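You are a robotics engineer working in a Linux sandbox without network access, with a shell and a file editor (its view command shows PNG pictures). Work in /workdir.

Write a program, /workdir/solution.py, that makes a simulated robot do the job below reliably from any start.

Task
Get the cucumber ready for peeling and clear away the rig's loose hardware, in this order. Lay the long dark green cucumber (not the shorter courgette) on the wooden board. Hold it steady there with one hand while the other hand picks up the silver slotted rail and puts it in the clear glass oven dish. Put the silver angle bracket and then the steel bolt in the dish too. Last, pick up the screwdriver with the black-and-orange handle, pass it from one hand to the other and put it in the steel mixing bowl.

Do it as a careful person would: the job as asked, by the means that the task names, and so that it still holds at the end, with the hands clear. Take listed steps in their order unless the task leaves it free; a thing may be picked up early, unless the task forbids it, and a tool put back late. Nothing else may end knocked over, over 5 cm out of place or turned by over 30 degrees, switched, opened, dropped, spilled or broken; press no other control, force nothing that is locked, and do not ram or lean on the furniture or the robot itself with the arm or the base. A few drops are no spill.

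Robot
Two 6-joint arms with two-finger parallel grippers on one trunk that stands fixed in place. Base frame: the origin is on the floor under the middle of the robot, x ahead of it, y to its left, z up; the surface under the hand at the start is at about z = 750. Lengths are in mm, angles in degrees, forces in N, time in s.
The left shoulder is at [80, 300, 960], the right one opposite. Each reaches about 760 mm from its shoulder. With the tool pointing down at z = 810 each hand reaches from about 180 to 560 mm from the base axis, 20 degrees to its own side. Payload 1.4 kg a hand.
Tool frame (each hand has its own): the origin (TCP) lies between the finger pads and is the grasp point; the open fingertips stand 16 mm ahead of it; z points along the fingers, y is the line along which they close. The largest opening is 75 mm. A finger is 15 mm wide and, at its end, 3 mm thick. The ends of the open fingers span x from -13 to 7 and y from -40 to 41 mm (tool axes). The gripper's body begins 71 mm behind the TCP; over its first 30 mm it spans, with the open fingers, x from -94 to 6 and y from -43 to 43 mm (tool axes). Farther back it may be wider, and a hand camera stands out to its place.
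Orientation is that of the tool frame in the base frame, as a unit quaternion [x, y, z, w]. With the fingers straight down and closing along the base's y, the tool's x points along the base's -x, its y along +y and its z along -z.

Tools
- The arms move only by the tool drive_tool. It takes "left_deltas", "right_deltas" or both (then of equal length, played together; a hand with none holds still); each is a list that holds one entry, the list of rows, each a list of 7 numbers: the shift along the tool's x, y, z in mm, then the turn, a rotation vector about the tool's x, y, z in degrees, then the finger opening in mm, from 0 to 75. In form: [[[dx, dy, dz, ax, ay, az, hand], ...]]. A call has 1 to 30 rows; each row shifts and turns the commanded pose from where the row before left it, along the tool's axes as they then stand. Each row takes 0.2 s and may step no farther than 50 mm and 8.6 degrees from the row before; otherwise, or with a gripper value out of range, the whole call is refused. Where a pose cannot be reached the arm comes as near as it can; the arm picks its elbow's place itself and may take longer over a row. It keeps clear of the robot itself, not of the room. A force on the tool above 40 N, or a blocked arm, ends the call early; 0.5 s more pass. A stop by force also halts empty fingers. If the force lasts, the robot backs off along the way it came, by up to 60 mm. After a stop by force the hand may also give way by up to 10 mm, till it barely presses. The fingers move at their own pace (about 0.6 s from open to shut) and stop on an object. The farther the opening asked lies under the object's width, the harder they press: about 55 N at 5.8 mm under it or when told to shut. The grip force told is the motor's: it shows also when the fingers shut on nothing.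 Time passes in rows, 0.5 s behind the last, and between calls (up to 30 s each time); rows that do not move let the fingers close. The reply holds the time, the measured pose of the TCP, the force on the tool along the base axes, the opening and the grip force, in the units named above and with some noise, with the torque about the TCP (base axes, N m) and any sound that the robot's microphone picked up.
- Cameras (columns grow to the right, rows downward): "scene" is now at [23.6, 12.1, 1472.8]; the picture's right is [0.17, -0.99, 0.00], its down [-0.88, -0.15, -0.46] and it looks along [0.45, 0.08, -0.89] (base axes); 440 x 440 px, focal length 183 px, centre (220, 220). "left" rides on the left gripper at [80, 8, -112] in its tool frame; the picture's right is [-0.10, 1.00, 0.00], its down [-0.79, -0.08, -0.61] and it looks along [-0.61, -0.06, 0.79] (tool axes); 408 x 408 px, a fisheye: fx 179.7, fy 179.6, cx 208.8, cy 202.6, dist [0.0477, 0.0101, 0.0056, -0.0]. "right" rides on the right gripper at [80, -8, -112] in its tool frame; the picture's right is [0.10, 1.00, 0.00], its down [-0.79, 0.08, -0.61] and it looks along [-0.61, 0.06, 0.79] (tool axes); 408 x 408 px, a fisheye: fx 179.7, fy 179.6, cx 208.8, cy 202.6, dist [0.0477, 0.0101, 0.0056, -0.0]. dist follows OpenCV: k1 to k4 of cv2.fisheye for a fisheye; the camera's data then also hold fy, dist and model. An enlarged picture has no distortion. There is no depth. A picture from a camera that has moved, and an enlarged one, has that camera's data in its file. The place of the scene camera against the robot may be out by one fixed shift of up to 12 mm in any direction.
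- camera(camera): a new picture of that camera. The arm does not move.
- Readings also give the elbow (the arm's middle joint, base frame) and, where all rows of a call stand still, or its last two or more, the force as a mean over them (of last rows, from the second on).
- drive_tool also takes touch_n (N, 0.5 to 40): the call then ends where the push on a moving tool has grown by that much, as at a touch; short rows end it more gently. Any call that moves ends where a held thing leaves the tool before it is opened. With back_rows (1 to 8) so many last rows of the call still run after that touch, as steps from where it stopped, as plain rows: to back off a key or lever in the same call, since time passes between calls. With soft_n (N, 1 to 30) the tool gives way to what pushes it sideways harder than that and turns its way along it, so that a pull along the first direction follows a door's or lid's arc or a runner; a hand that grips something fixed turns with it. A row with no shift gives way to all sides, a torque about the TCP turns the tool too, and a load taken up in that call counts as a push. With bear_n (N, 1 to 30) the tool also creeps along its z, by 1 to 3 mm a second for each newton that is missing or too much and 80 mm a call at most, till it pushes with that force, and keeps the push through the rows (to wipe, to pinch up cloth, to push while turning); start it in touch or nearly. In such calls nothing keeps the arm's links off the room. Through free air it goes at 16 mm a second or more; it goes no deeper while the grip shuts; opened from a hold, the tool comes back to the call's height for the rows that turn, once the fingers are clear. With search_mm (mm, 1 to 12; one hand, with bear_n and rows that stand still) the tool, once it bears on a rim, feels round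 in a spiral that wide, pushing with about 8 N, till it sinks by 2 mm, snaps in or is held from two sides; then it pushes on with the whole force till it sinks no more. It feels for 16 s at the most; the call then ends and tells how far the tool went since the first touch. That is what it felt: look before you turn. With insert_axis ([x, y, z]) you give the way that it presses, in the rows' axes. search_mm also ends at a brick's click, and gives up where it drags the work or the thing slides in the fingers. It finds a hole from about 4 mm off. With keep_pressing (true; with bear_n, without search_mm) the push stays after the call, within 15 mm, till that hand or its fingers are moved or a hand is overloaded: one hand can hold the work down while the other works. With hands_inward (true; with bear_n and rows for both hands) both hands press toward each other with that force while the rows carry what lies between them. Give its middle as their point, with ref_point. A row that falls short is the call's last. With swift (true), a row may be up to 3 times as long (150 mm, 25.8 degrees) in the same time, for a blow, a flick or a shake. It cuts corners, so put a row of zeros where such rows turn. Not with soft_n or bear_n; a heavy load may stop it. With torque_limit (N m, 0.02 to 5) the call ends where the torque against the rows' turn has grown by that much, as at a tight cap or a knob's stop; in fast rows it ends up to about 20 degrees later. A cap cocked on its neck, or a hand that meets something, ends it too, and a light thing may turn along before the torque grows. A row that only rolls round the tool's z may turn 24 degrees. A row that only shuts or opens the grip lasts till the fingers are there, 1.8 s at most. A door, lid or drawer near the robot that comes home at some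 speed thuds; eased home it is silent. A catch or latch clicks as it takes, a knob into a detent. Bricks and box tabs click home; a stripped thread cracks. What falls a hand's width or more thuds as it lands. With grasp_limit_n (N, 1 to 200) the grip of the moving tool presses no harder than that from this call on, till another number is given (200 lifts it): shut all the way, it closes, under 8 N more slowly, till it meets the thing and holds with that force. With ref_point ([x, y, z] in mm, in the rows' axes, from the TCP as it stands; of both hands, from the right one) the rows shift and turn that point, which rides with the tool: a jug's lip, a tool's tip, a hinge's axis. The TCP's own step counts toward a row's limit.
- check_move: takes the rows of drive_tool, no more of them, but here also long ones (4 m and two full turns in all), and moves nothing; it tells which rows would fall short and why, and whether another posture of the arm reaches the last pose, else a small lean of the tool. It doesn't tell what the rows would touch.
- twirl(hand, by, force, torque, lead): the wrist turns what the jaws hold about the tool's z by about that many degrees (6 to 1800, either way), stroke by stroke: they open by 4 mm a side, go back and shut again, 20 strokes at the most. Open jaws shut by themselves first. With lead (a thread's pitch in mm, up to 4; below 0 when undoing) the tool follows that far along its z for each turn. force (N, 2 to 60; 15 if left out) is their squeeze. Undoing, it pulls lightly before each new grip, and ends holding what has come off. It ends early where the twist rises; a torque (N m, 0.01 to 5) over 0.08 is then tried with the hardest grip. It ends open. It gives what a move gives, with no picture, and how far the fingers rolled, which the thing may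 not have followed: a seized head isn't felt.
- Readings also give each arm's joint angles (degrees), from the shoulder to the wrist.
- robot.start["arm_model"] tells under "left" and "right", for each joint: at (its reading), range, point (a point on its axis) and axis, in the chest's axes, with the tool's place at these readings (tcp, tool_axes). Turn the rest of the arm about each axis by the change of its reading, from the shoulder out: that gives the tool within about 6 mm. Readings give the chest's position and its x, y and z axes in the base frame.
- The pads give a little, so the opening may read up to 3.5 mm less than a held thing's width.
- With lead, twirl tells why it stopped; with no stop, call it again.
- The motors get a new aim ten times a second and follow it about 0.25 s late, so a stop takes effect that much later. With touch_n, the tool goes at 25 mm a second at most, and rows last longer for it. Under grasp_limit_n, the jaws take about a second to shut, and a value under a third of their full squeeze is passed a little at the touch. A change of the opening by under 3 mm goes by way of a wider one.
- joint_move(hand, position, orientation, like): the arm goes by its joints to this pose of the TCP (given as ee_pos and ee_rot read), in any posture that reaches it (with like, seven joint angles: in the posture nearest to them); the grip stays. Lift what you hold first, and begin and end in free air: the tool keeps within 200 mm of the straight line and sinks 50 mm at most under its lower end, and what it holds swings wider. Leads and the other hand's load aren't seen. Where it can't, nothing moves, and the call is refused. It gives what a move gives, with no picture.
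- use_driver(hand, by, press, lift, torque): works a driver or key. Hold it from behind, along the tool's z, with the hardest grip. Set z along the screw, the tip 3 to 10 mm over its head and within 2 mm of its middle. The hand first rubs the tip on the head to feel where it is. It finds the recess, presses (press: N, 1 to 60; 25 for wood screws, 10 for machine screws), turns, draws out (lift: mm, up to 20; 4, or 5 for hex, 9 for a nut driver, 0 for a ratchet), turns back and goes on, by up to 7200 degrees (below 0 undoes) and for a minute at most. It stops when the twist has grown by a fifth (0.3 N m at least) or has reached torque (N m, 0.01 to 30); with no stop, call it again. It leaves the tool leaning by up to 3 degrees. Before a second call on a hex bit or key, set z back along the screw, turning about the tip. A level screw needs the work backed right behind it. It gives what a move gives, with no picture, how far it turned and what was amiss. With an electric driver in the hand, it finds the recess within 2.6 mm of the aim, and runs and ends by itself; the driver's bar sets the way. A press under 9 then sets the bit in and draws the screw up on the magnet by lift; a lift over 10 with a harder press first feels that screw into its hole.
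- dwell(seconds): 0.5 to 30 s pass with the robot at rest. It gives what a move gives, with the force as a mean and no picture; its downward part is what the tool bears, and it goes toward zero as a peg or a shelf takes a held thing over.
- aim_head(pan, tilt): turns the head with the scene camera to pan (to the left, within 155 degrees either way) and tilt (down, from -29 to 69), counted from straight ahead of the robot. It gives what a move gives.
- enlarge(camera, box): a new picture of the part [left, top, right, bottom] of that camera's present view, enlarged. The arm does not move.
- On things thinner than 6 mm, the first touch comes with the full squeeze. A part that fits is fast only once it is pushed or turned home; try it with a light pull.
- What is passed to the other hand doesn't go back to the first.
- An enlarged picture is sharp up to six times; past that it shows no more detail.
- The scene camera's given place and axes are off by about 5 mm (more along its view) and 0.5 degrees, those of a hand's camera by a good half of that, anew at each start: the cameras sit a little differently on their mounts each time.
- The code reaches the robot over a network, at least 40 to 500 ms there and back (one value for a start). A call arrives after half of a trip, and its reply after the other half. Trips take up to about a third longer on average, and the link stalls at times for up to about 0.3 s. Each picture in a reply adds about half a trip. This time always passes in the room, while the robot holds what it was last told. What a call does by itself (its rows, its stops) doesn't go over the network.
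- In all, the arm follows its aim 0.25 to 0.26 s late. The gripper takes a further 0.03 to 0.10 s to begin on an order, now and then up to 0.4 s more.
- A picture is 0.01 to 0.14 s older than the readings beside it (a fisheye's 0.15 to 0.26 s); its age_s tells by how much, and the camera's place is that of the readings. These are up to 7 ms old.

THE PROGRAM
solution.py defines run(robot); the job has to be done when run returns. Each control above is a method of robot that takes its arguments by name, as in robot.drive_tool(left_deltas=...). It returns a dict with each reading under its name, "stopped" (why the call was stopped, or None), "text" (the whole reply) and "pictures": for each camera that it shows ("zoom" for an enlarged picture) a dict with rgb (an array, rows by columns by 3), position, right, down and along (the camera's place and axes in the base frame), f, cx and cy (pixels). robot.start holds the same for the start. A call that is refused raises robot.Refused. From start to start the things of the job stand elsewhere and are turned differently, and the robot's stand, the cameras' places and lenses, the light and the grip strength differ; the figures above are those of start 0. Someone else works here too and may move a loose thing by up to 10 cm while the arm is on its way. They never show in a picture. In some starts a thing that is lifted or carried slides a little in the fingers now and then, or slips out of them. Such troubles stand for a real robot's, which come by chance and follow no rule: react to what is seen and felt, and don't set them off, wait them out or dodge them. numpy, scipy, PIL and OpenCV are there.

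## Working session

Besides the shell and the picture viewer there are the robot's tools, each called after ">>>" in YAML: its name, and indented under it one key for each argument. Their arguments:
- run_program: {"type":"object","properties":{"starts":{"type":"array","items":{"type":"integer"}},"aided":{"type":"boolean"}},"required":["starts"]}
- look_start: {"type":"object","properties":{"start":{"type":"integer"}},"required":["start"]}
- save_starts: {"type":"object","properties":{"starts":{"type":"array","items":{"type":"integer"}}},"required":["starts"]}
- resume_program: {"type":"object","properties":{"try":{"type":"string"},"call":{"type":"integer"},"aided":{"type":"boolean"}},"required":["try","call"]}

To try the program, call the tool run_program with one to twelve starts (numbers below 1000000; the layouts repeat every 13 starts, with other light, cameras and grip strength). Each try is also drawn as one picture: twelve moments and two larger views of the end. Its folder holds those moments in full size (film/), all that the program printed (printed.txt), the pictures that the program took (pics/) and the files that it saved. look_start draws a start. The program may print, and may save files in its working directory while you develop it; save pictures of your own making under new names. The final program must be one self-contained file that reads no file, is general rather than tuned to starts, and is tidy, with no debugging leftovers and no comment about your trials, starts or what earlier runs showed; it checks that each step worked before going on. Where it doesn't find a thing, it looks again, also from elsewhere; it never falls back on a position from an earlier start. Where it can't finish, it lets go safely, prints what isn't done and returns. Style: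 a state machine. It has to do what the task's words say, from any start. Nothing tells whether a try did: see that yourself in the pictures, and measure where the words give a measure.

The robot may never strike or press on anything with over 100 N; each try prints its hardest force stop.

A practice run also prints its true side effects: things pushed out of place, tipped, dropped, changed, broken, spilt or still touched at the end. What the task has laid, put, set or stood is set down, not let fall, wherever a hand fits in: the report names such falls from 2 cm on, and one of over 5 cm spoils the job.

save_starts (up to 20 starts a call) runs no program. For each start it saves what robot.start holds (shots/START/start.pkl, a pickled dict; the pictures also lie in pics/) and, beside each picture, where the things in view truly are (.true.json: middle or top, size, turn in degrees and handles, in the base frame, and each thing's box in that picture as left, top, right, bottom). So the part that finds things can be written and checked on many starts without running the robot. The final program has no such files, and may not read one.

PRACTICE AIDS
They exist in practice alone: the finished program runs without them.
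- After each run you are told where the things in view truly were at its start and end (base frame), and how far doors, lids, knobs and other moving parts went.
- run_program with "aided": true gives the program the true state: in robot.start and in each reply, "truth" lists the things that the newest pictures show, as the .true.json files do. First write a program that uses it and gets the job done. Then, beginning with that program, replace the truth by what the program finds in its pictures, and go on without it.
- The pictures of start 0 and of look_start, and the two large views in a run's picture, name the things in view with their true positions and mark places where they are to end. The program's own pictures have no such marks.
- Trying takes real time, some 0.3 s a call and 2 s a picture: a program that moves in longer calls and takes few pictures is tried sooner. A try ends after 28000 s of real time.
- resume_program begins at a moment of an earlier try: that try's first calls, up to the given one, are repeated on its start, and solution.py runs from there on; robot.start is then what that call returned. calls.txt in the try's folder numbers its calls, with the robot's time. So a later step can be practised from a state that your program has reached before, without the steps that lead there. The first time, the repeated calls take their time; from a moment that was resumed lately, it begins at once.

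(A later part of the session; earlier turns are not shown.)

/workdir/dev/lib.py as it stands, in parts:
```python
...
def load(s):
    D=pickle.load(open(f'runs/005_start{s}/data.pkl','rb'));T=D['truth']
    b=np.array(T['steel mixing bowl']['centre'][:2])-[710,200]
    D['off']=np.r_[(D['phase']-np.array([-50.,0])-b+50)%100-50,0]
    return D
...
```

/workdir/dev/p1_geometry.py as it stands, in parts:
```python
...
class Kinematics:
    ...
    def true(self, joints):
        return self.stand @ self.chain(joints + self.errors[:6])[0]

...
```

```bash
cd /workdir && cat dev/p6_job.py
```

```text
# ---------------------------------------------------------------- what is known of the table

class Room:
    """Where the things were last seen."""

    MIDDLE = np.array([540.0, 0.0, TABLE])

    def __init__(self):
        self.things = {}

    def obstacles(self, but=None):
        return [thing for shape, thing in self.things.items() if shape is not but] + [TRUNK]

    def host_at(self, place):
        """The board, dish or bowl at a place, if any."""
        for shape, (_, half) in FLOORS.items():
            if shape in self.things and (abs(self.things[shape].pose.to_local([*place[:2], TABLE])[:2]) < half).all():
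                return shape
        return None

    def ground(self, place):
        host = self.host_at(place)
        return TABLE + (FLOORS[host][0] if host else 0)

    def site(self, host):
        return self.things[host].pose.raised(FLOORS[host][0])

    def notice(self, shape, charts, centre, radius, least_shift=0.0, forget=True):
        """Look for a shape in the maps and note where it is. Returns whether it was seen.

        A thing that has not shifted by least_shift keeps its pose; one that has gone is forgotten."""
        known = self.things.get(shape)
        matchers = [Matcher(chart, shape, self.obstacles(shape)) for chart in charts]
        pose = locate(matchers, self.ground if shape in GRIPS else lambda place: TABLE,
                      centre, radius, known and known.pose)
        if pose is None:
            if forget and known and judge(matchers, known.pose)[0] > 0.6:
                del self.things[shape]
            return False
        if known and shape.period < 360 and pose.R[:, 0] @ known.pose.R[:, 0] < 0:
            pose = pose @ upright(0, 0, 0, 180)
        if known and gap_between(known.pose, pose, shape.reach * bool(shape.period)) < least_shift:
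            return True
        if known and shape in FLOORS:
            for other in self.things.values():
                if other.shape in GRIPS and self.host_at(other.pose.p) is shape:
                    other.pose = pose @ known.pose.inverse() @ other.pose
        self.things[shape] = Thing(shape, pose)
        return True


def gap_between(first, second, arm=100.0):
    """How far two poses are apart in mm, counting a turn as the way it makes at the end of an arm."""
    step = first.step_to(second)
    return np.linalg.norm(step[:3]) + arm * np.linalg.norm(step[3:])


# ---------------------------------------------------------------- the job

class State(enum.Enum):
    SURVEY = enum.auto()        # look the table over and calibrate the cameras and arms
    FIND = enum.auto()          # make sure of where the thing and its place are
    HOLD = enum.auto()          # steady the cucumber on the board
    PICK = enum.auto()
    HAND_OVER = enum.auto()     # from the right hand to the left
    PLACE = enum.auto()
    CHECK = enum.auto()         # see that the thing lies where it belongs
    RECOVER = enum.auto()       # get clear after a step that failed
    FINISH = enum.auto()        # let go, clear the hands and report
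    DONE = enum.auto()


Errand = collections.namedtuple("Errand", "shape host hand text")
ERRANDS = [
    Errand(CUCUMBER, BOARD, "left", "lay the cucumber on the board"),
    Errand(RAIL, DISH, "right", "put the rail in the dish while holding the cucumber"),
    Errand(BRACKET, DISH, "right", "put the bracket in the dish"),
    Errand(BOLT, DISH, "right", "put the bolt in the dish"),
    Errand(SCREWDRIVER, BOWL, "right", "pass the screwdriver from hand to hand and put it in the bowl"),
]
# Poses in which the arms leave the scene camera a clear view, and others from which their own see well.
PARKED = {"left": pointing([300, 320, 960]), "right": pointing([230, -450, 950])}
LOOKOUTS = {
    "left": [pointing([420, 300, 940], 0, 10), pointing([380, 90, 940], -30, 10, -30),
             pointing([540, 200, 960], -10, 30, -10), pointing([260, 330, 940], 0, -10)],
    "right": [pointing([340, -260, 920]), pointing([560, -250, 930], 0, 25), pointing([400, -70, 940], 30, 10, 30),
              pointing([420, -430, 950], -20, 10, -20)],
}
HOVER = 70.0            # height over a grasp from which the hand has a last look
SETBACKS = 8            # how often one errand may go wrong


class Job:
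    """The state machine. Each state's method does its step, checks it, and returns the next state."""

    def __init__(self, robot):
        self.head, self.room = Head(robot), Room()
        self.arms = {name: Arm(robot, name) for name in ("left", "right")}
        self.left, self.right = self.arms.values()
        self.steadying = False      # whether the left hand is holding the cucumber down
        self.begin(0)

    def begin(self, number):
        self.number, self.setbacks = number, 0
        if number < len(ERRANDS):
            self.errand = ERRANDS[number]
            self.arm = self.arms[self.errand.hand]

    def run(self):
        state = State.SURVEY
        while state is not State.DONE:
            try:
                state = getattr(self, state.name.lower())()
            except Trouble as trouble:
                print(f"Setback: {trouble}.")
                self.setbacks += 1
                state = State.RECOVER if self.setbacks <= SETBACKS else State.FINISH

    # ---- looking

    def other(self, arm):
        return self.right if arm is self.left else self.left

    def robot_parts(self, *arms):
        return [TRUNK] + [part for arm in arms for part in arm.body() + ([arm.held()] if arm.load else [])]

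    def scene_map(self, centre=None, half=(420, 680)):
        """A map from the scene camera, around a place or of the whole table."""
        views = self.head.overview() if centre is None else [self.head.zoom(centre, half)]
        return Map(views, Room.MIDDLE if centre is None else centre, np.add(half, 0 if centre is None else 80),
                   1.0, self.robot_parts(self.left, self.right))

    def hand_map(self, arm, centre=None, half=380):
        """A map from a hand's camera: a close one around a place, or a wide one of what lies below."""
        views = [arm.look(self.head.phase)]
        if not arm.mount_known and not arm.load:
            arm.find_fingertips()
            views = [arm.placed(views[0])]
        if centre is not None:
            views.append(arm.zoom(centre))
        return Map(views, arm.pose.p if centre is None else centre, half, 1.0, self.robot_parts(self.other(arm)))

    def scan(self, charts, only_missing=False):
        """Note every thing that shows in the maps, other than those in a hand or put away."""
        skipped = [errand.shape for errand in ERRANDS[:self.number]]
        skipped += [arm.load.shape for arm in self.arms.values() if arm.load]
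        for shape in SEARCH:
            if shape not in skipped and not (only_missing and shape in self.room.things):
                # The hardware is of use only within the right arm's reach, well away from the steel tray.
                region = (self.right.model.points[1], 700) if shape in (RAIL, BRACKET, BOLT) else (Room.MIDDLE, 800)
                self.room.notice(shape, charts, *region)

    def search(self, shapes):
        """Look all over the table, then from elsewhere, until these shapes are known."""
        free = [arm for arm in (self.arm, self.other(self.arm))
                if not arm.load and not (arm is self.left and self.steadying)]
        for arm in free:
            self.travel(arm, PARKED[arm.name])
        self.scan([self.scene_map()])
        for arm in free:
            for lookout in LOOKOUTS[arm.name]:
                if all(shape in self.room.things for shape in shapes):
                    break
                with contextlib.suppress(Trouble):
                    arm.grip(OPEN)
                    self.travel(arm, lookout)
                    self.scan([self.hand_map(arm), self.scene_map()], only_missing=True)
            if arm is not self.arm:
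                self.travel(arm, PARKED[arm.name])
        return all(shape in self.room.things for shape in shapes)

    def inspect(self, arm, shape):
        """Look at a thing, and at what lies close by, with a hand's camera. Returns whether it was seen."""
        centre = self.room.things[shape].pose.p
        charts = [self.hand_map(arm, centre, shape.reach + 160)]
        seen = self.room.notice(shape, charts, centre, 135)
        for other, thing in list(self.room.things.items()):
            if other in GRIPS and other is not shape and thing.distance(centre[None], 200)[0] < shape.reach + 30:
                self.room.notice(other, charts, thing.pose.p, 12, forget=False)
        return seen

    def find_slide(self, arm):
        """Correct the pose of what a hand holds by how far it has slid and swung between the fingers."""
        tool, load = arm.pose, arm.load
        chart = Map([self.head.zoom(tool.p)], tool.p, 300, 1.0, self.left.body() + self.right.body())
        matchers = [Matcher(chart, load.shape)]

        def slid(values):
            return Pose([values[0], 0, values[1]], turn([0, 1, 0], values[2])) @ load.pose

        def fit(values):
            return matchers[0].score(tool @ slid(values)) - 0.3 * values @ values

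        starts = [np.array([x, 0.0, swing]) for x in (0, -15, 15) for swing in (0, -12, 12)]
        _, values = max((climb(fit, start, np.diag([4.0, 4.0, 4.0])) for start in starts), key=lambda end: end[0])
        if judge(matchers, tool @ slid(values))[1] > SEARCH[load.shape].match:
            load.pose = slid(values)

    # ---- moving

    def surroundings(self, arm, but=None):
        return self.room.obstacles(but) + self.robot_parts(self.other(arm))[1:]

    def travel(self, arm, goal):
        if gap_between(arm.pose, goal) > 8:
            for leg in route(arm, goal, self.surroundings(arm)):
                arm.move(leg)

    def seize(self, arm, shape, choose):
        """Close the fingers on a thing, following it if it is moved. choose picks one of the grasps."""
        grip = GRIPS[shape]
        for _ in range(6):
            thing = self.room.things[shape]
            options = grasps(arm, thing, self.surroundings(arm, shape))
            # A grasp that the hand is already over is worth a little more.
            options = [(cost - 4 * (gap_between(arm.pose, (thing.pose @ tool).raised(HOVER)) < 35), tool, opening)
                       for cost, tool, opening in options]
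            if not options:
                raise Trouble(f"the {arm.name} hand cannot get at the {shape.name}")
            tool, opening = choose(sorted(options, key=lambda option: option[0]))
            goal = thing.pose @ tool
            if gap_between(arm.pose, goal.raised(HOVER)) < 35 and self.looked_at == shape:
                arm.grip(opening)
                if self.descend(arm, thing, goal):
                    break
            self.travel(arm, goal.raised(HOVER))
            arm.grip(OPEN)
            if not self.inspect(arm, shape):
                raise Trouble(f"the {shape.name} is not where it was")
            self.looked_at = shape
        else:
            raise Trouble(f"the fingers do not get around the {shape.name}")
        self.looked_at = None
        if not grip.least < arm.grip(0) < grip.most:
            raise Trouble(f"the fingers closed to {arm.width:.0f} mm, not on the {shape.name}")
        miss = goal.to_local(arm.pose.p) * [1, 0, 1]
        return Thing(shape, (tool @ Pose(miss)).inverse())

    def descend(self, arm, thing, goal):
        """Bring the open fingers down around a thing. Returns whether it is there between them."""
        above = goal.raised(thing.shape.high[2] - GRIPS[thing.shape].tips + 8)
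        arm.settle(goal.raised(HOVER), 4, 1)
        if arm.feel_way(above) < 4:
            arm.settle(above)
            if arm.feel_way(goal) < 4:
                arm.settle(goal, tries=2)
                chart = self.hand_map(arm, thing.pose.p, thing.shape.reach + 90)
                in_sight, match = judge([Matcher(chart, thing.shape, self.room.obstacles(thing.shape))], thing.pose)
                if in_sight < 0.2 or match > 0.7 * SEARCH[thing.shape].match:
                    return True
        arm.glide(arm.pose.raised(goal.p[2] + HOVER - arm.pose.p[2]))
        return False

    def set_down(self, arm, goal, lay, rise):
        """From above the goal, lower what the hand holds, let go and draw the hand up again."""
        shape = arm.load.shape
        arm.settle(goal.raised(rise), 3, 2)
        left = arm.feel_way(goal.raised(12))
        if left > 10:
            arm.glide(arm.pose.raised(30))
            raise Trouble(f"something is in the way of the {shape.name}")
        if not left:
            arm.settle(goal.raised(12), 2.5, 3)
            arm.glide(goal.raised(-lay.press), 5)
        pose = arm.held().pose
        arm.grip(min(arm.width + LET_GO, OPEN))
        self.room.things[shape] = Thing(shape, upright(*pose.p[:2], self.room.ground(pose.p), bearing(pose.R[:, 0])))
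        arm.glide(arm.pose.raised(15), 6)
        arm.glide(arm.pose.raised(rise - 15))
        arm.grip(OPEN)

    def let_go_of_cucumber(self):
        if self.steadying:
            self.steadying = False
            self.left.grip(OPEN)
            self.left.glide(self.left.pose.raised(HOVER))
            self.travel(self.left, PARKED["left"])

    # ---- the states

    def survey(self):
        self.looked_at = None
        for arm in self.arms.values():
            arm.move(np.linspace(arm.joints, arm.model.solve(PARKED[arm.name])[0], 12)[1:])
        self.scan([self.scene_map()])
        self.scan([self.hand_map(self.left)], only_missing=True)
        return State.FIND

    def find(self):
        shape, host = self.errand.shape, self.errand.host
        wanted = [shape, host] + [CUCUMBER] * (shape is RAIL)
        if not all(thing in self.room.things for thing in wanted) and not self.search(wanted):
            self.setbacks += SETBACKS // 2
            raise Trouble("cannot see the " + " or the ".join(s.name for s in wanted if s not in self.room.things))
        return State.HOLD if shape is RAIL and not self.steadying else State.PICK

    def hold(self):
        self.seize(self.left, CUCUMBER, lambda options: options[0][1:])
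        self.steadying = True
        if self.room.host_at(self.room.things[CUCUMBER].pose.p) is not BOARD:
            self.let_go_of_cucumber()
            self.begin(0)
            return State.FIND
        self.left.glide(self.left.pose.raised(-5), 5)
        return State.PICK

    def pick(self):
        arm, (shape, host, _, _) = self.arm, self.errand
        site = self.room.site(host)
        relief = Relief(site.p, self.surroundings(arm, shape))
        onward = {}

        def choose(options):
            """The grasp that costs least together with setting the thing down."""
            if shape is SCREWDRIVER and arm is self.right:
                return options[0][1:]
            best = (np.inf, None, None)
            for cost, tool, opening in options[:14]:
                key = tool.p.round().tobytes() + tool.R.round(2).tobytes()
                if key not in onward:
                    onward[key] = placement(arm, shape, tool, LAYS[shape], site, relief, best[0] - cost + 5)[0]
                best = min(best, (cost + onward[key], tool, opening), key=lambda option: option[0])
            if best[1] is None:
                raise Trouble(f"the {arm.name} hand cannot bring the {shape.name} to the {host.name}")
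            return best[1:]

        if not arm.mount_known:
            self.travel(arm, LOOKOUTS[arm.name][0])
            self.scan([self.hand_map(arm)], only_missing=True)
        arm.load = self.seize(arm, shape, choose)
        del self.room.things[shape]
        return self.onward()

    def onward(self):
        return State.HAND_OVER if self.errand.shape is SCREWDRIVER and self.arm is self.right else State.PLACE

    def hand_over(self):
        giver, taker = self.right, self.left
        site, obstacles = self.room.site(BOWL), self.room.obstacles()
        relief = Relief(site.p, obstacles)
        costs = [placement(taker, SCREWDRIVER, tool, LAYS[SCREWDRIVER], site, relief)[0] for tool in takeovers()]
        taker.grip(60)
        self.travel(taker, PARKED["left"])
        pose, take = meeting(giver, taker, costs, obstacles)
        self.travel(giver, pose)
        giver.look(self.head.phase)
        self.find_slide(giver)
        self.travel(taker, (giver.held().pose @ take).backed(70))
        taker.look(self.head.phase)
        giver.grip(0)
        giver.check_load()
        self.find_slide(giver)
        goal = giver.held().pose @ take
        taker.settle(goal.backed(45), 2.5, 3)
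        if taker.feel_way(goal) < 6:
            taker.settle(goal, 2.5, 2)
            taker.grip(0)
        if not GRIPS[SCREWDRIVER].least < taker.width < GRIPS[SCREWDRIVER].most:
            taker.grip(60)
            taker.glide(taker.pose.backed(70))
            raise Trouble("the left hand did not get hold of the screwdriver")
        giver.grip(giver.width + 26)
        taker.load, self.arm = Thing(SCREWDRIVER, take.inverse()), taker
        giver.glide(giver.pose.backed(70))
        taker.grip(0)
        taker.check_load()
        self.travel(giver, PARKED["right"])
        return State.PLACE

    def place(self):
        arm, (shape, host, _, _) = self.arm, self.errand
        rise = host.high[2] - FLOORS[host][0] + 22
        for _ in range(4):
            if host not in self.room.things and not self.search([host]):
                raise Trouble(f"cannot see the {host.name}")
            site = self.room.site(host)
            _, goal = placement(arm, shape, arm.load.pose.inverse(), LAYS[shape], site,
                                Relief(site.p, self.surroundings(arm)))
            if goal is None:
                raise Trouble(f"the {arm.name} hand cannot bring the {shape.name} to the {host.name}")
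            self.travel(arm, goal.raised(rise))
            arm.look(self.head.phase)
            self.room.notice(host, [self.scene_map(site.p, 270)], site.p, 130, least_shift=12)
            if host in self.room.things and gap_between(site, self.room.site(host)) < 1:
                self.set_down(arm, goal, LAYS[shape], rise)
                return State.CHECK
        raise Trouble(f"the {host.name} does not stay in its place")

    def check(self):
        arm, (shape, host, _, _) = self.arm, self.errand
        if shape is SCREWDRIVER:
            self.travel(arm, PARKED[arm.name])
            seen = self.screwdriver_in_bowl()
        else:
            seen = self.inspect(arm, shape)
        if not seen:
            self.room.things.pop(shape, None)
            seen = self.search([shape])
        if not seen or self.room.host_at(self.room.things[shape].pose.p) is not host:
            raise Trouble(f"the {shape.name} does not show where it should lie")
        if shape is RAIL:
            self.let_go_of_cucumber()
        self.begin(self.number + 1)
        return State.FIND if self.number < len(ERRANDS) else State.FINISH

    def screwdriver_in_bowl(self):
        bowl = self.room.things[BOWL]
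        chart = self.scene_map(bowl.pose.p, 190)
        inside = np.zeros(chart.seen.shape, np.uint8)
        cv2.fillConvexPoly(inside, chart.pixels(bowl.pose.to_world(BOWL.blocks[0].face)).astype(np.int32), 1)
        return bool(chart.blobs("orange", chart.seen & (inside > 0), 90, 4000))

    def recover(self):
        self.looked_at = None
        for arm in self.arms.values():
            if not arm.load and not (arm is self.left and self.steadying):
                if arm.opening == 0:
                    arm.grip(min(arm.width + LET_GO, OPEN))
                self.travel(arm, PARKED[arm.name])
        if self.arm.load:
            return self.onward()
        self.room.things.pop(self.errand.shape, None)
        return State.FIND

    def finish(self):
        for arm in self.arms.values():
            with contextlib.suppress(Trouble):
                if arm.load:
                    self.put_aside(arm)
        with contextlib.suppress(Trouble):
            self.let_go_of_cucumber()
        for arm in self.arms.values():
            with contextlib.suppress(Trouble):
                if arm.opening == 0:
                    arm.grip(min(arm.width + LET_GO, OPEN))
                self.travel(arm, PARKED[arm.name])
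        for errand in ERRANDS[self.number:]:
            print(f"Not done: {errand.text}.")
        if self.number == len(ERRANDS):
            print("The job is done.")
        return State.DONE

    def put_aside(self, arm):
        """Set down what a hand holds on a free part of the table."""
        site = upright(380, 250 * arm.side, TABLE, 0)
        _, goal = placement(arm, arm.load.shape, arm.load.pose.inverse(), ANYWHERE, site,
                            Relief(site.p, self.surroundings(arm)))
        if goal is not None:
            self.travel(arm, goal.raised(HOVER))
            self.set_down(arm, goal, ANYWHERE, HOVER)


def run(robot):
    Job(robot).run()
```

```bash
cd /workdir && cat dev/z_debug.py dev/lib.py dev/build.sh dev/mont.py; ls runs/007_start0 | head -100
```

```text
# ======== development logging only
import time as _time, pickle as _pickle, traceback as _tb
from PIL import Image as _Image
np.set_printoptions(precision=1,suppress=True,linewidth=220)
_LOG=open('log.txt','w');_S={'truth':{},'clock':0,'n':0,'maps':0}
def log(*a): print(f"[{_S['n']} {_S['clock']:.0f}s cpu{_time.process_time():.0f}]",*a,file=_LOG,flush=True)
_N={'cucumber':('cucumber',0),'board':('wooden board',0),'rail':('slotted rail',90),'bracket':('angle bracket',90),'bolt':('bolt',0),'screwdriver':('cross screwdriver',0),'bowl':('steel mixing bowl',0),'dish':('oven dish',0),'gourd':('bottle gourd',0),'gauge':('sizing gauge',90)}
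def _truth(r):
    t=r.get('truth')
    if t is None: return
    for x in (t if isinstance(t,list) else t.get('things',[])):
        o=_S['truth'].get(x['name'])
        if o and 'centre' in x and _S.get('held')!=x['name'] and np.linalg.norm(np.subtract(o['centre'],x['centre']))>8: log('   TRUTH moved',x['name'],o['centre'],'->',x['centre'],x.get('yaw'),x.get('tilt'))
        _S['truth'][x['name']]=x
class _Robot:
    def __init__(s,r): s.r=r;s.start=r.start;s.Refused=r.Refused;_truth(r.start)
    def __getattr__(s,n):
        def call(**k):
            r=getattr(s.r,n)(**k);_S['n']+=1;_S['clock']=r.get('clock',_S['clock']);_truth(r)
            if r.get('stopped'): log('   STOP',r['stopped'],r.get('left_force'),r.get('right_force'))
            if n=='drive_tool':
                _S['last']=r
                for line in r['text'].split('\n'):
                    if any(w in line.lower() for w in('sound','short','heard','reach')): log('   TEXT',line[:220])
            return r
        return call
def _d(p):
    z=p.R[:,2];return f'{p.p.round()} lean{np.degrees(np.arccos(np.clip(-z[2],-1,1))):.0f} yaw{bearing(-p.R[:,0]):.0f}'
def _off():
    j=_S['job'];b=_S['truth'].get('sizing gauge') or _S['truth'].get('bottle gourd')
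    if 'off' not in _S and j.head.phase is not None and 'steel mixing bowl' in _S['truth']:
        b=np.array(_S['truth']['steel mixing bowl']['centre'][:2])-[710,200];_S['off']=np.r_[(j.head.phase-np.array([-50.,0])-b+50)%100-50,0]
    return _S.get('off',np.zeros(3))
def _err(t):
    x=_S['truth'].get(_N[t.shape.name][0])
    if not x: return ''
    mid=t.pose.to_world((t.shape.low+t.shape.high)/2);e=(mid-np.array(x['centre'])-_off());p=t.shape.period or 1e-9
    return f"err {(e@t.pose.R).round()} yaw {(bearing(t.pose.R[:,0])-x['yaw']-_N[t.shape.name][1]+p/2)%p-p/2:.0f} tilt {x.get('tilt')}/{np.degrees(np.arccos(np.clip(t.pose.R[2,2],-1,1))):.0f}"
def _wrap(c,n,after=None,before=None):
    f=getattr(c,n) if not isinstance(c,dict) else c[n]
    def g(*a,**k):
        if before: before(*a,**k)
        r=f(*a,**k)
        if after: after(r,*a,**k)
        return r
    if isinstance(c,dict): c[n]=g
    else: setattr(c,n,g)
for _s in State:
    if _s is not State.DONE: _wrap(Job,_s.name.lower(),before=lambda j,n=_s.name:(_S.update(job=j),log('==',n,j.errand.shape.name)))
def _save(ch,things,tag):
    im=np.clip(ch.image*(150/max(np.median(ch.image[ch.seen][:,0]) if ch.seen.any() else 1,1)),0,255).astype(np.uint8);im[~ch.seen]//=2
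    for t in things:
        for c in t.clouds(): cv2.polylines(im,[cv2.convexHull(np.round(ch.pixels(c)).astype(np.int32))],True,(0,255,255),1)
    _Image.fromarray(im[::-1,::-1]).save(f"m{_S['n']:03d}_{tag}.jpg",quality=88)
def _noticed(r,room,shape,charts,*a,**k):
    t=room.things.get(shape)
    if r or t:
        v,m=judge([Matcher(c,shape,room.obstacles(shape)) for c in charts],t.pose);log('  notice',shape.name,r,t.pose.p.round(),f'{bearing(t.pose.R[:,0]):.0f} v{v:.2f} m{m:.2f}',_err(t))
    else: log('  notice',shape.name,'NONE')
    if not r or charts[0].seen.shape[0]<750 or shape is BOLT: _save(charts[0],room.things.values(),shape.name if charts[0].seen.shape[0]<750 else 'wide')
_wrap(Room,'notice',_noticed)
def _moved(r,arm,goal,*a,**k):
    e=goal.step_to(arm.pose);log('  ',arm.name,'glide',goal.p.round(),'err',e[:3],np.degrees(np.linalg.norm(e[3:])).round(1),'F',_S['last'][arm.name+'_force'],'touch' if r else '')
_wrap(Arm,'glide',_moved)
def _travelled(r,j,arm,goal):
    log('  ',arm.name,'travel',_d(goal),'err',goal.step_to(arm.pose)[:3],'q',np.degrees(arm.joints).round())
_wrap(Job,'travel',_travelled)
_wrap(Arm,'grip',lambda r,arm,o:(log('  ',arm.name,'grip',round(o),'->',r),_S.update(held=_N[_S['job'].errand.shape.name][0] if o==0 or any(a.load for a in _S['job'].arms.values()) else None)))
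def _pre(arm,ph): _S['pre']=arm.pose
def _looked(r,arm,ph):
    e=_S['pre'].step_to(arm.pose);log('  ',arm.name,'look',e[:3],np.degrees(e[3:]),('held '+_err(arm.held())) if arm.load else '')
_wrap(Arm,'look',_looked,_pre)
_wrap(Arm,'find_fingertips',lambda r,arm:log('  ',arm.name,'tips',arm.mount_known,arm.mount.p))
def _sl0(j,arm): _S['pre']=arm.load.pose
_wrap(Job,'find_slide',lambda r,j,arm:log('   slide',_S['pre'].step_to(arm.load.pose)*[1,1,1,57,57,57],_err(arm.held())),_sl0)
_wrap(Job,'descend',lambda r,j,arm,t,g:log('   descend',r,_d(g),'at',t.pose.to_local(g.p).round(),_err(t)))
_wrap(Job,'set_down',before=lambda j,arm,g,lay,rise:log('   set_down',_d(g),'low',((g@arm.load.pose).to_world(arm.load.shape.skin)[:,2].min()).round(1)))
_wrap(globals(),'route',lambda r,*a,**k:log('   route',[len(l) for l in r]))
_oi=Trouble.__init__
Trouble.__init__=lambda s,*a:(_oi(s,*a),log('!! TROUBLE',*a))[0]
def run(robot):
    try: Job(_Robot(robot)).run()
    except Exception: log(_tb.format_exc());raise
    log('END')
import pickle,time,glob,os
_d=os.path.dirname(os.path.abspath(__file__))
for _f in sorted(glob.glob(_d+'/p[0-9]_*.py')): exec(compile(open(_f).read(),_f,'exec'))
from PIL import Image,ImageDraw
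np.set_printoptions(precision=1,suppress=True,linewidth=200)
def unpack(h):
    v=View(h['pic']);v.pose=Pose(h['p'],h['R']);v.tool=Pose(*h['tool']) if h.get('tool') else None;v.width=h.get('width')
    if v.tool is not None: v.hide([v.tool.to_world(c) for c in jaw_clouds(v.width)])
    return v
NAMES={'cucumber':('cucumber',0),'board':('wooden board',0),'rail':('slotted rail',90),'bracket':('angle bracket',90),'bolt':('bolt',0),'screwdriver':('cross screwdriver',0),'bowl':('steel mixing bowl',0),'dish':('oven dish',0)}
def load(s):
    D=pickle.load(open(f'runs/005_start{s}/data.pkl','rb'));T=D['truth']
    b=np.array(T['steel mixing bowl']['centre'][:2])-[710,200]
    D['off']=np.r_[(D['phase']-np.array([-50.,0])-b+50)%100-50,0]
    return D
def tp(D,n):
    t=D['truth'][NAMES[n][0]];c=np.array(t['centre'])+D['off'];return upright(c[0],c[1],750,t['yaw']+NAMES[n][1])
def err(D,t):
    if t is None: return '   NONE   '
    e=tp(D,t.shape.name).inverse()@t.pose;p=t.shape.period or 1e-9
    return f"{e.p[0]:.0f},{e.p[1]:.0f},{(bearing(e.R[:,0])+p/2)%p-p/2:.0f} m{t.match:.2f} v{t.visible:.1f}"
def draw(ch,things):
    im=np.clip(ch.image*(150/np.median(ch.image[ch.seen][:,0])),0,255).astype(np.uint8);im[~ch.seen]//=2
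    for t in things:
        if t is not None:
            for c in t.clouds(): cv2.polylines(im,[cv2.convexHull(np.round(ch.pixels(c)).astype(np.int32))],True,(0,255,255),1)
    return Image.fromarray(im[::-1,::-1])
#!/bin/sh
cd /workdir; cat dev/p[0-9]_*.py > solution.py; [ "$1" = final ] || cat dev/z_debug.py >> solution.py
python -c "import ast;ast.parse(open('solution.py').read())"
import sys
from PIL import Image, ImageDraw
def mont(files,out,cols=3,scale=1.0,crop=None,labels=None):
    ims=[Image.open(f).convert('RGB') if isinstance(f,str) else f for f in files]
    if crop: ims=[i.crop(crop) for i in ims]
    ims=[i.resize((int(i.width*scale),int(i.height*scale)),Image.LANCZOS) for i in ims]
    w=max(i.width for i in ims);h=max(i.height for i in ims)
    rows=(len(ims)+cols-1)//cols
    M=Image.new('RGB',(w*cols,h*rows))
    for k,i in enumerate(ims):
        M.paste(i,((k%cols)*w,(k//cols)*h))
        lab=labels[k] if labels else (files[k][-30:] if isinstance(files[k],str) else str(k))
        ImageDraw.Draw(M).text(((k%cols)*w+3,(k//cols)*h+3),lab,fill=(255,255,0))
    M.save(out)
if __name__=='__main__':
    mont(sys.argv[4:],sys.argv[1],int(sys.argv[2]),float(sys.argv[3]))
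calls.txt
film
film.png
log.txt
m011_wide.jpg
m020_cucumber.jpg
m032_board.jpg
m042_board.jpg
m051_bolt.jpg
m051_cucumber.jpg
m056_bolt.jpg
m056_cucumber.jpg
m064_wide.jpg
m154_wide.jpg
pics
printed.txt
solution.py
```

```bash
cd /workdir && cut -c1-190 runs/007_start0/log.txt | head -90; python dev/mont.py view/a.png 3 0.8 runs/007_start0/m020_cucumber.jpg runs/007_start0/m051_cucumber.jpg runs/007_start0/m056_cucumber.jpg
```

```text
[2 1s cpu1] == SURVEY cucumber
[11 8s cpu3]   notice board True [479.  20. 750.] 0 v1.00 m0.98 err [-4.  1.  0.] yaw 0 tilt 0/0
[11 8s cpu3]   notice bowl True [722. 200. 750.] 0 v1.00 m1.00 err [-1.  1.  2.] yaw 0 tilt 0/0
[11 8s cpu3]   notice dish True [ 689. -264.  750.] 95 v1.00 m0.90 err [3. 3. 0.] yaw -1 tilt 0/0
[11 8s cpu3]   notice gauge NONE
[11 8s cpu4]   notice gourd True [ 401. -508.  750.] 152 v0.77 m0.93 err [-8.  1.  6.] yaw 1 tilt 4/0
[11 8s cpu5]   notice cucumber True [327. 351. 750.] -141 v0.85 m0.91 err [18.  1.  0.] yaw 180 tilt 0/0
[11 8s cpu6]   notice screwdriver True [ 462. -330.  750.] 178 v1.00 m0.72 err [-0. -1.  0.] yaw -2 tilt 0/0
[11 8s cpu6]   notice rail True [ 492. -223.  750.] 0 v1.00 m0.98 err [-2.  0.  0.] yaw 0 tilt 0/0
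[11 8s cpu6]   notice bracket True [ 493. -254.  750.] 180 v0.84 m0.94 err [-0. -0.  0.] yaw 0 tilt 0/0
[11 8s cpu6]   notice bolt True [ 353. -147.  750.] -146 v1.00 m0.66 err [-0. -1. -0.] yaw -1 tilt 0/0
[12 8s cpu7]    left look [12.1 -2.8 -1.7] [ 2.6 -0.9 -1. ] 
[13 8s cpu7]    left tips False [  80.4    7.7 -112. ]
[13 8s cpu7]   notice gauge True [364. 633. 750.] 0 v0.68 m0.89 err [ 1.  3. 90.] yaw 0 tilt 0/0
[13 8s cpu7] == FIND cucumber
[13 8s cpu7] == PICK cucumber
[13 8s cpu7]    route [6]
[14 20s cpu7]    left travel [420. 300. 940.] lean10 yaw-0 err [-3.6  0.3 -1.4] q [-2. 17. 93. 61. 87. -1.]
[15 20s cpu7]    left look [ 0.4 -0.3  0.6] [0.  0.2 0.2] 
[16 20s cpu7]    left tips True [  74.     3.2 -108.1]
[16 20s cpu8]    route [14]
[17 24s cpu8]    left travel [332. 355. 842.] lean12 yaw39 err [3.4 1.5 1.1] q [-15.   7. 128.  34.  92.  24.]
[18 26s cpu8]    left grip 75 -> 74.9
[19 26s cpu8]    left look [-3.7 -0.8  2.5] [-0.1 -0.1 -0.1] 
[20 26s cpu9]   notice cucumber True [315. 342. 750.] -141 v0.91 m0.93 err [33. -0.  0.] yaw -180 tilt 0/0
[21 29s cpu9]    left grip 75 -> 74.9
[22 30s cpu9]    left glide [320. 346. 842.] err [-1.7 -0.7  0.2] 0.1 F [2.3, 1.3, -0.1] 
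[23 33s cpu9]    left glide [320. 346. 821.] err [-0.6 -0.9 -0.5] 0.2 F [0.2, 0.5, 1.5] 
[24 36s cpu9]    left glide [320. 346. 772.] err [-0.1  1.3 -0. ] 0.4 F [0.6, -1.0, 1.4] 
[25 36s cpu9]    left look [ 1.   0.4 -0. ] [-0.1 -0.  -0.1] 
[26 36s cpu9]    descend True [320. 346. 772.] lean12 yaw39 at [-7.  0. 22.] err [33. -0.  0.] yaw -180 tilt 0/0
[27 39s cpu9]    left grip 0 -> 33.8
[27 39s cpu9] == PLACE cucumber
[27 39s cpu10]    route [11, 28, 7]
[30 48s cpu10]    left travel [480.  20. 815.] lean12 yaw-0 err [ 0.1 -1.8  2.2] q [33. 55. 60. 55. 94. 33.]
[31 48s cpu10]    left look [0. 0. 0.] [0. 0. 0.] held err [24.  5.  1.] yaw 180 tilt 1/1
[32 48s cpu10]   notice board True [479.  20. 750.] 0 v0.65 m0.97 err [-4.  1.  0.] yaw 0 tilt 0/0
[32 48s cpu10]    set_down [480.  20. 793.] lean12 yaw-0 low 772.0
[33 51s cpu10]    STOP stopped in row 2 (left hand): the force on the tool changed by as much as was asked; the commanded pose now lies on the row's line, as far along as the tool got [2.1, 
[34 52s cpu10]    left grip 0 -> 33.8
[34 52s cpu10]    left glide [480.  20. 805.] err [-4.2  1.9 -1.1] 1.0 F [0.6, -0.3, -3.0] touch
[35 54s cpu10]    STOP stopped in row 1 (left hand): the force on the tool changed by as much as was asked; the commanded pose now lies on the row's line, as far along as the tool got [0.1, 
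[36 55s cpu10]    left grip 0 -> 33.8
[36 55s cpu10]    left glide [480.  20. 805.] err [-7.3  3.2 -6.3] 1.9 F [-0.2, -0.5, -0.9] touch
[37 57s cpu10]    left glide [473.  23. 828.] err [ -6.5   4.1 -10.8] 2.3 F [-0.1, -0.9, -6.3] 
[37 57s cpu10] !! TROUBLE something is in the way of the cucumber
[37 57s cpu10] == RECOVER cucumber
[37 57s cpu10]    right travel [ 230. -450.  950.] lean0 yaw-0 err [ 1.1 -1.   2.2] q [-35.  -1. 112.  69.  90. -35.]
[37 57s cpu10] == PLACE cucumber
[37 57s cpu10]    route [2, 3, 1]
[40 61s cpu10]    left travel [480.  20. 815.] lean12 yaw-0 err [ 1.2 -1.3  4. ] q [33. 55. 60. 55. 94. 33.]
[41 61s cpu11]    left look [0. 0. 0.] [0. 0. 0.] held err [23.  4.  1.] yaw -180 tilt 1/1
[42 61s cpu11]   notice board True [479.  20. 750.] 0 v0.66 m0.97 err [-4.  1.  0.] yaw 0 tilt 0/0
[42 61s cpu11]    set_down [480.  20. 793.] lean12 yaw-0 low 772.0
[43 63s cpu11]    left glide [480.  20. 815.] err [-0.1  0.6  0.8] 0.5 F [-10.2, 6.3, -4.3] 
[44 64s cpu11]    left glide [480.  20. 805.] err [ 1.5 -0.4  0.5] 0.2 F [-0.3, 0.0, -1.8] 
[45 67s cpu11]    left glide [480.  20. 786.] err [ 0.8 -0.1  9.4] 0.5 F [4.7, -3.0, 1.3] 
[46 68s cpu11]    left grip 48 -> 47.8
[47 70s cpu11]    left glide [484.  17. 810.] err [ 1.1 -0.8 -2.5] 0.2 F [-0.7, -0.7, -1.6] 
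[48 72s cpu11]    left glide [485.  17. 815.] err [-0.9 -0.3  0.3] 0.1 F [-5.9, 3.9, -2.8] 
[49 74s cpu11]    left grip 75 -> 74.9
[49 74s cpu11] == CHECK cucumber
[50 74s cpu11]    left look [0. 0. 0.] [0. 0. 0.] 
[51 74s cpu12]   notice cucumber True [455.  23. 772.] -1 v0.75 m0.75 err [-45.  -1.   0.] yaw -1 tilt 0/0
[51 74s cpu12]   notice bolt False [ 353. -147.  750.] -146 v0.00 m0.00 err [-0. -1. -0.] yaw -1 tilt 0/0
[51 74s cpu12] == FIND rail
[51 74s cpu12] == HOLD rail
[51 74s cpu12]    route [4, 6]
[53 78s cpu12]    left travel [448.  23. 864.] lean12 yaw-1 err [-0.9 -1.5  0.2] q [35. 45. 67. 58. 94. 34.]
[54 80s cpu12]    left grip 75 -> 74.9
[55 80s cpu12]    left look [-7.2  5.2 -2. ] [0.7 0.2 0.1] 
[56 80s cpu13]   notice cucumber NONE
[56 80s cpu13]   notice bolt True [ 351. -148.  750.] -144 v0.71 m0.83 err [ 2. -1. -0.] yaw 0 tilt 0/0
[56 80s cpu13] !! TROUBLE the cucumber is not where it was
[56 80s cpu13] == RECOVER rail
[56 80s cpu13]    route [16]
[57 86s cpu13]    left travel [300. 320. 960.] lean0 yaw-0 err [1.3 1.5 2. ] q [ -6.   3. 106.  72.  88.  -5.]
[57 86s cpu13]    right travel [ 230. -450.  950.] lean0 yaw-0 err [ 1.1 -1.   2.2] q [-35.  -1. 112.  69.  90. -35.]
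[57 86s cpu13] == FIND rail
[57 86s cpu13]    right travel [ 230. -450.  950.] lean0 yaw-0 err [ 1.1 -1.   2.2] q [-35.  -1. 112.  69.  90. -35.]
[57 86s cpu13]    left travel [300. 320. 960.] lean0 yaw-0 err [1.3 1.5 2. ] q [ -6.   3. 106.  72.  88.  -5.]
[64 86s cpu15]   notice board True [480.  20. 750.] 0 v1.00 m0.86 err [-2.  1.  0.] yaw 0 tilt 0/0
[64 86s cpu15]   notice bowl True [722. 200. 750.] 0 v1.00 m1.00 err [-1.  1.  2.] yaw 0 tilt 0/0
[64 86s cpu16]   notice dish True [ 689. -264.  750.] 95 v1.00 m0.90 err [3. 3. 0.] yaw -1 tilt 0/0
[64 86s cpu16]   notice gauge True [361. 636. 750.] 1 v0.30 m0.89 err [-1.  6. 90.] yaw 1 tilt 0/0
[64 86s cpu16]   notice gourd True [ 401. -508.  750.] 152 v0.77 m0.93 err [-8.  1.  6.] yaw 1 tilt 4/0
[64 86s cpu17]   notice screwdriver True [ 462. -330.  750.] 178 v1.00 m0.73 err [-0. -1.  0.] yaw -2 tilt 0/0
[64 86s cpu17]   notice rail True [ 492. -223.  750.] 0 v0.77 m0.98 err [-2.  0.  0.] yaw 0 tilt 0/0
[64 86s cpu17]   notice bracket True [ 493. -254.  750.] 180 v0.84 m0.94 err [-0. -0.  0.] yaw 0 tilt 0/0
[64 86s cpu17]   notice bolt True [ 354. -147.  750.] -144 v1.00 m0.66 err [-1. -1. -0.] yaw 0 tilt 0/0
```

View /workdir/view/a.png

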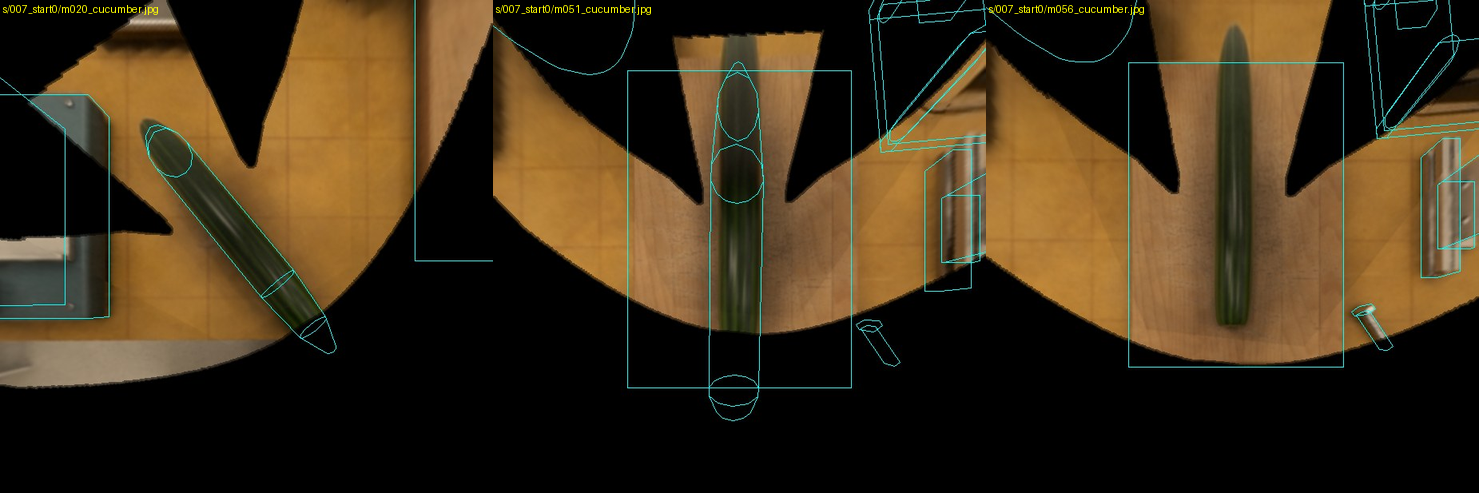

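```bash
cd /workdir && ls runs/007_start0/pics | grep png | tr '\n' ' '; grep -n -i "cucumber" runs/007_start0/printed.txt | head; python - <<'E'
import json
t=json.load(open([f for f in __import__('glob').glob('shots/0/pics/*scene*.true.json')][0]))
for x in (t if isinstance(t,list) else t['things']):
    if 'cucumber' in x['name'] or 'courg' in x['name'] or 'board' in x['name']: print(x)
E
```

```text
000_left.png 000_right.png 000_scene.png 002_scene.png 006_scene.png 007_zoom.png 008_zoom.png 009_zoom.png 010_zoom.png 011_zoom.png 012_zoom.png 013_left.png 015_zoom.png 017_left.png 018_zoom.png 022_left.png 023_zoom.png 030_left.png 031_zoom.png 038_left.png 039_zoom.png 050_left.png 051_zoom.png 061_left.png 062_zoom.png 067_left.png 068_zoom.png 071_scene.png 072_zoom.png 073_zoom.png 074_zoom.png 075_zoom.png 076_zoom.png 077_zoom.png 081_right.png 082_zoom.png 083_scene.png 084_zoom.png 085_zoom.png 086_zoom.png 087_zoom.png 088_zoom.png 089_zoom.png 093_right.png 094_scene.png 095_zoom.png 096_zoom.png 097_zoom.png 098_zoom.png 099_zoom.png 100_zoom.png 104_right.png 105_scene.png 106_zoom.png 107_zoom.png 108_zoom.png 109_zoom.png 110_zoom.png 111_zoom.png 115_right.png 116_scene.png 117_zoom.png 118_zoom.png 119_zoom.png 120_zoom.png 121_zoom.png 122_zoom.png 126_left.png 127_scene.png 128_zoom.png 129_zoom.png 130_zoom.png 131_zoom.png 132_zoom.png 133_zoom.png 137_left.png 138_scene.png 139_zoom.png 140_zoom.png 141_zoom.png 142_zoom.png 143_zoom.png 144_zoom.png 148_left.png 149_scene.png 150_zoom.png 151_zoom.png 152_zoom.png 153_zoom.png 154_zoom.png 155_zoom.png 159_left.png 160_scene.png 161_zoom.png 162_zoom.png 163_zoom.png 164_zoom.png 165_zoom.png 166_zoom.png 169_scene.png 170_zoom.png 171_zoom.png 172_zoom.png 173_zoom.png 174_zoom.png 175_zoom.png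 179_right.png 180_scene.png 181_zoom.png 182_zoom.png 183_zoom.png 184_zoom.png 185_zoom.png 186_zoom.png 189_right.png 190_scene.png 191_zoom.png 192_zoom.png 193_zoom.png 194_zoom.png 195_zoom.png 196_zoom.png 199_right.png 200_scene.png 201_zoom.png 202_zoom.png 203_zoom.png 204_zoom.png 205_zoom.png 206_zoom.png 209_right.png 210_scene.png 211_zoom.png 212_zoom.png 213_zoom.png 214_zoom.png 215_zoom.png 216_zoom.png 219_left.png 220_scene.png 221_zoom.png 222_zoom.png 223_zoom.png 224_zoom.png 225_zoom.png 226_zoom.png 229_left.png 230_scene.png 231_zoom.png 232_zoom.png 233_zoom.png 234_zoom.png 235_zoom.png 236_zoom.png 239_left.png 240_scene.png 241_zoom.png 242_zoom.png 243_zoom.png 244_zoom.png 245_zoom.png 246_zoom.png 249_left.png 250_scene.png 251_zoom.png 252_zoom.png 253_zoom.png 254_zoom.png 255_zoom.png 256_zoom.png 1:Setback: something is in the way of the cucumber.
2:Setback: the cucumber is not where it was.
3:Setback: cannot see the cucumber.
4:Setback: cannot see the cucumber.
5:Not done: put the rail in the dish while holding the cucumber.
{'name': 'cucumber', 'centre': [330.0, 365.0, 774.0], 'size': [296.0, 47.0, 49.0], 'yaw': 39.0, 'tilt': 0, 'foot_top_z': [750.0, 799.0], 'box': [139, 193, 169, 247]}
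{'name': 'board', 'top': [470.0, 20.0, 772.0], 'size': [313.0, 216.0], 'yaw': 180.0}
{'name': 'wooden board', 'centre': [470.0, 20.0, 761.0], 'size': [340.0, 240.0, 22.0], 'yaw': 180.0, 'tilt': 0, 'foot_top_z': [750.0, 772.0], 'box': [202, 170, 264, 241]}
{'name': 'courgette', 'centre': [750.0, 395.0, 776.0], 'size': [208.0, 46.0, 45.0], 'yaw': 178.0, 'tilt': 0, 'foot_top_z': [754.0, 799.0], 'box': [167, 132, 182, 159]}
```

```bash
cd /workdir && P=runs/007_start0/pics; python dev/mont.py view/a.png 4 0.9 $P/012_zoom.png $P/017_left.png $P/022_left.png $P/030_left.png $P/061_left.png $P/067_left.png $P/073_zoom.png $P/076_zoom.png
```

```text
(no output)
```

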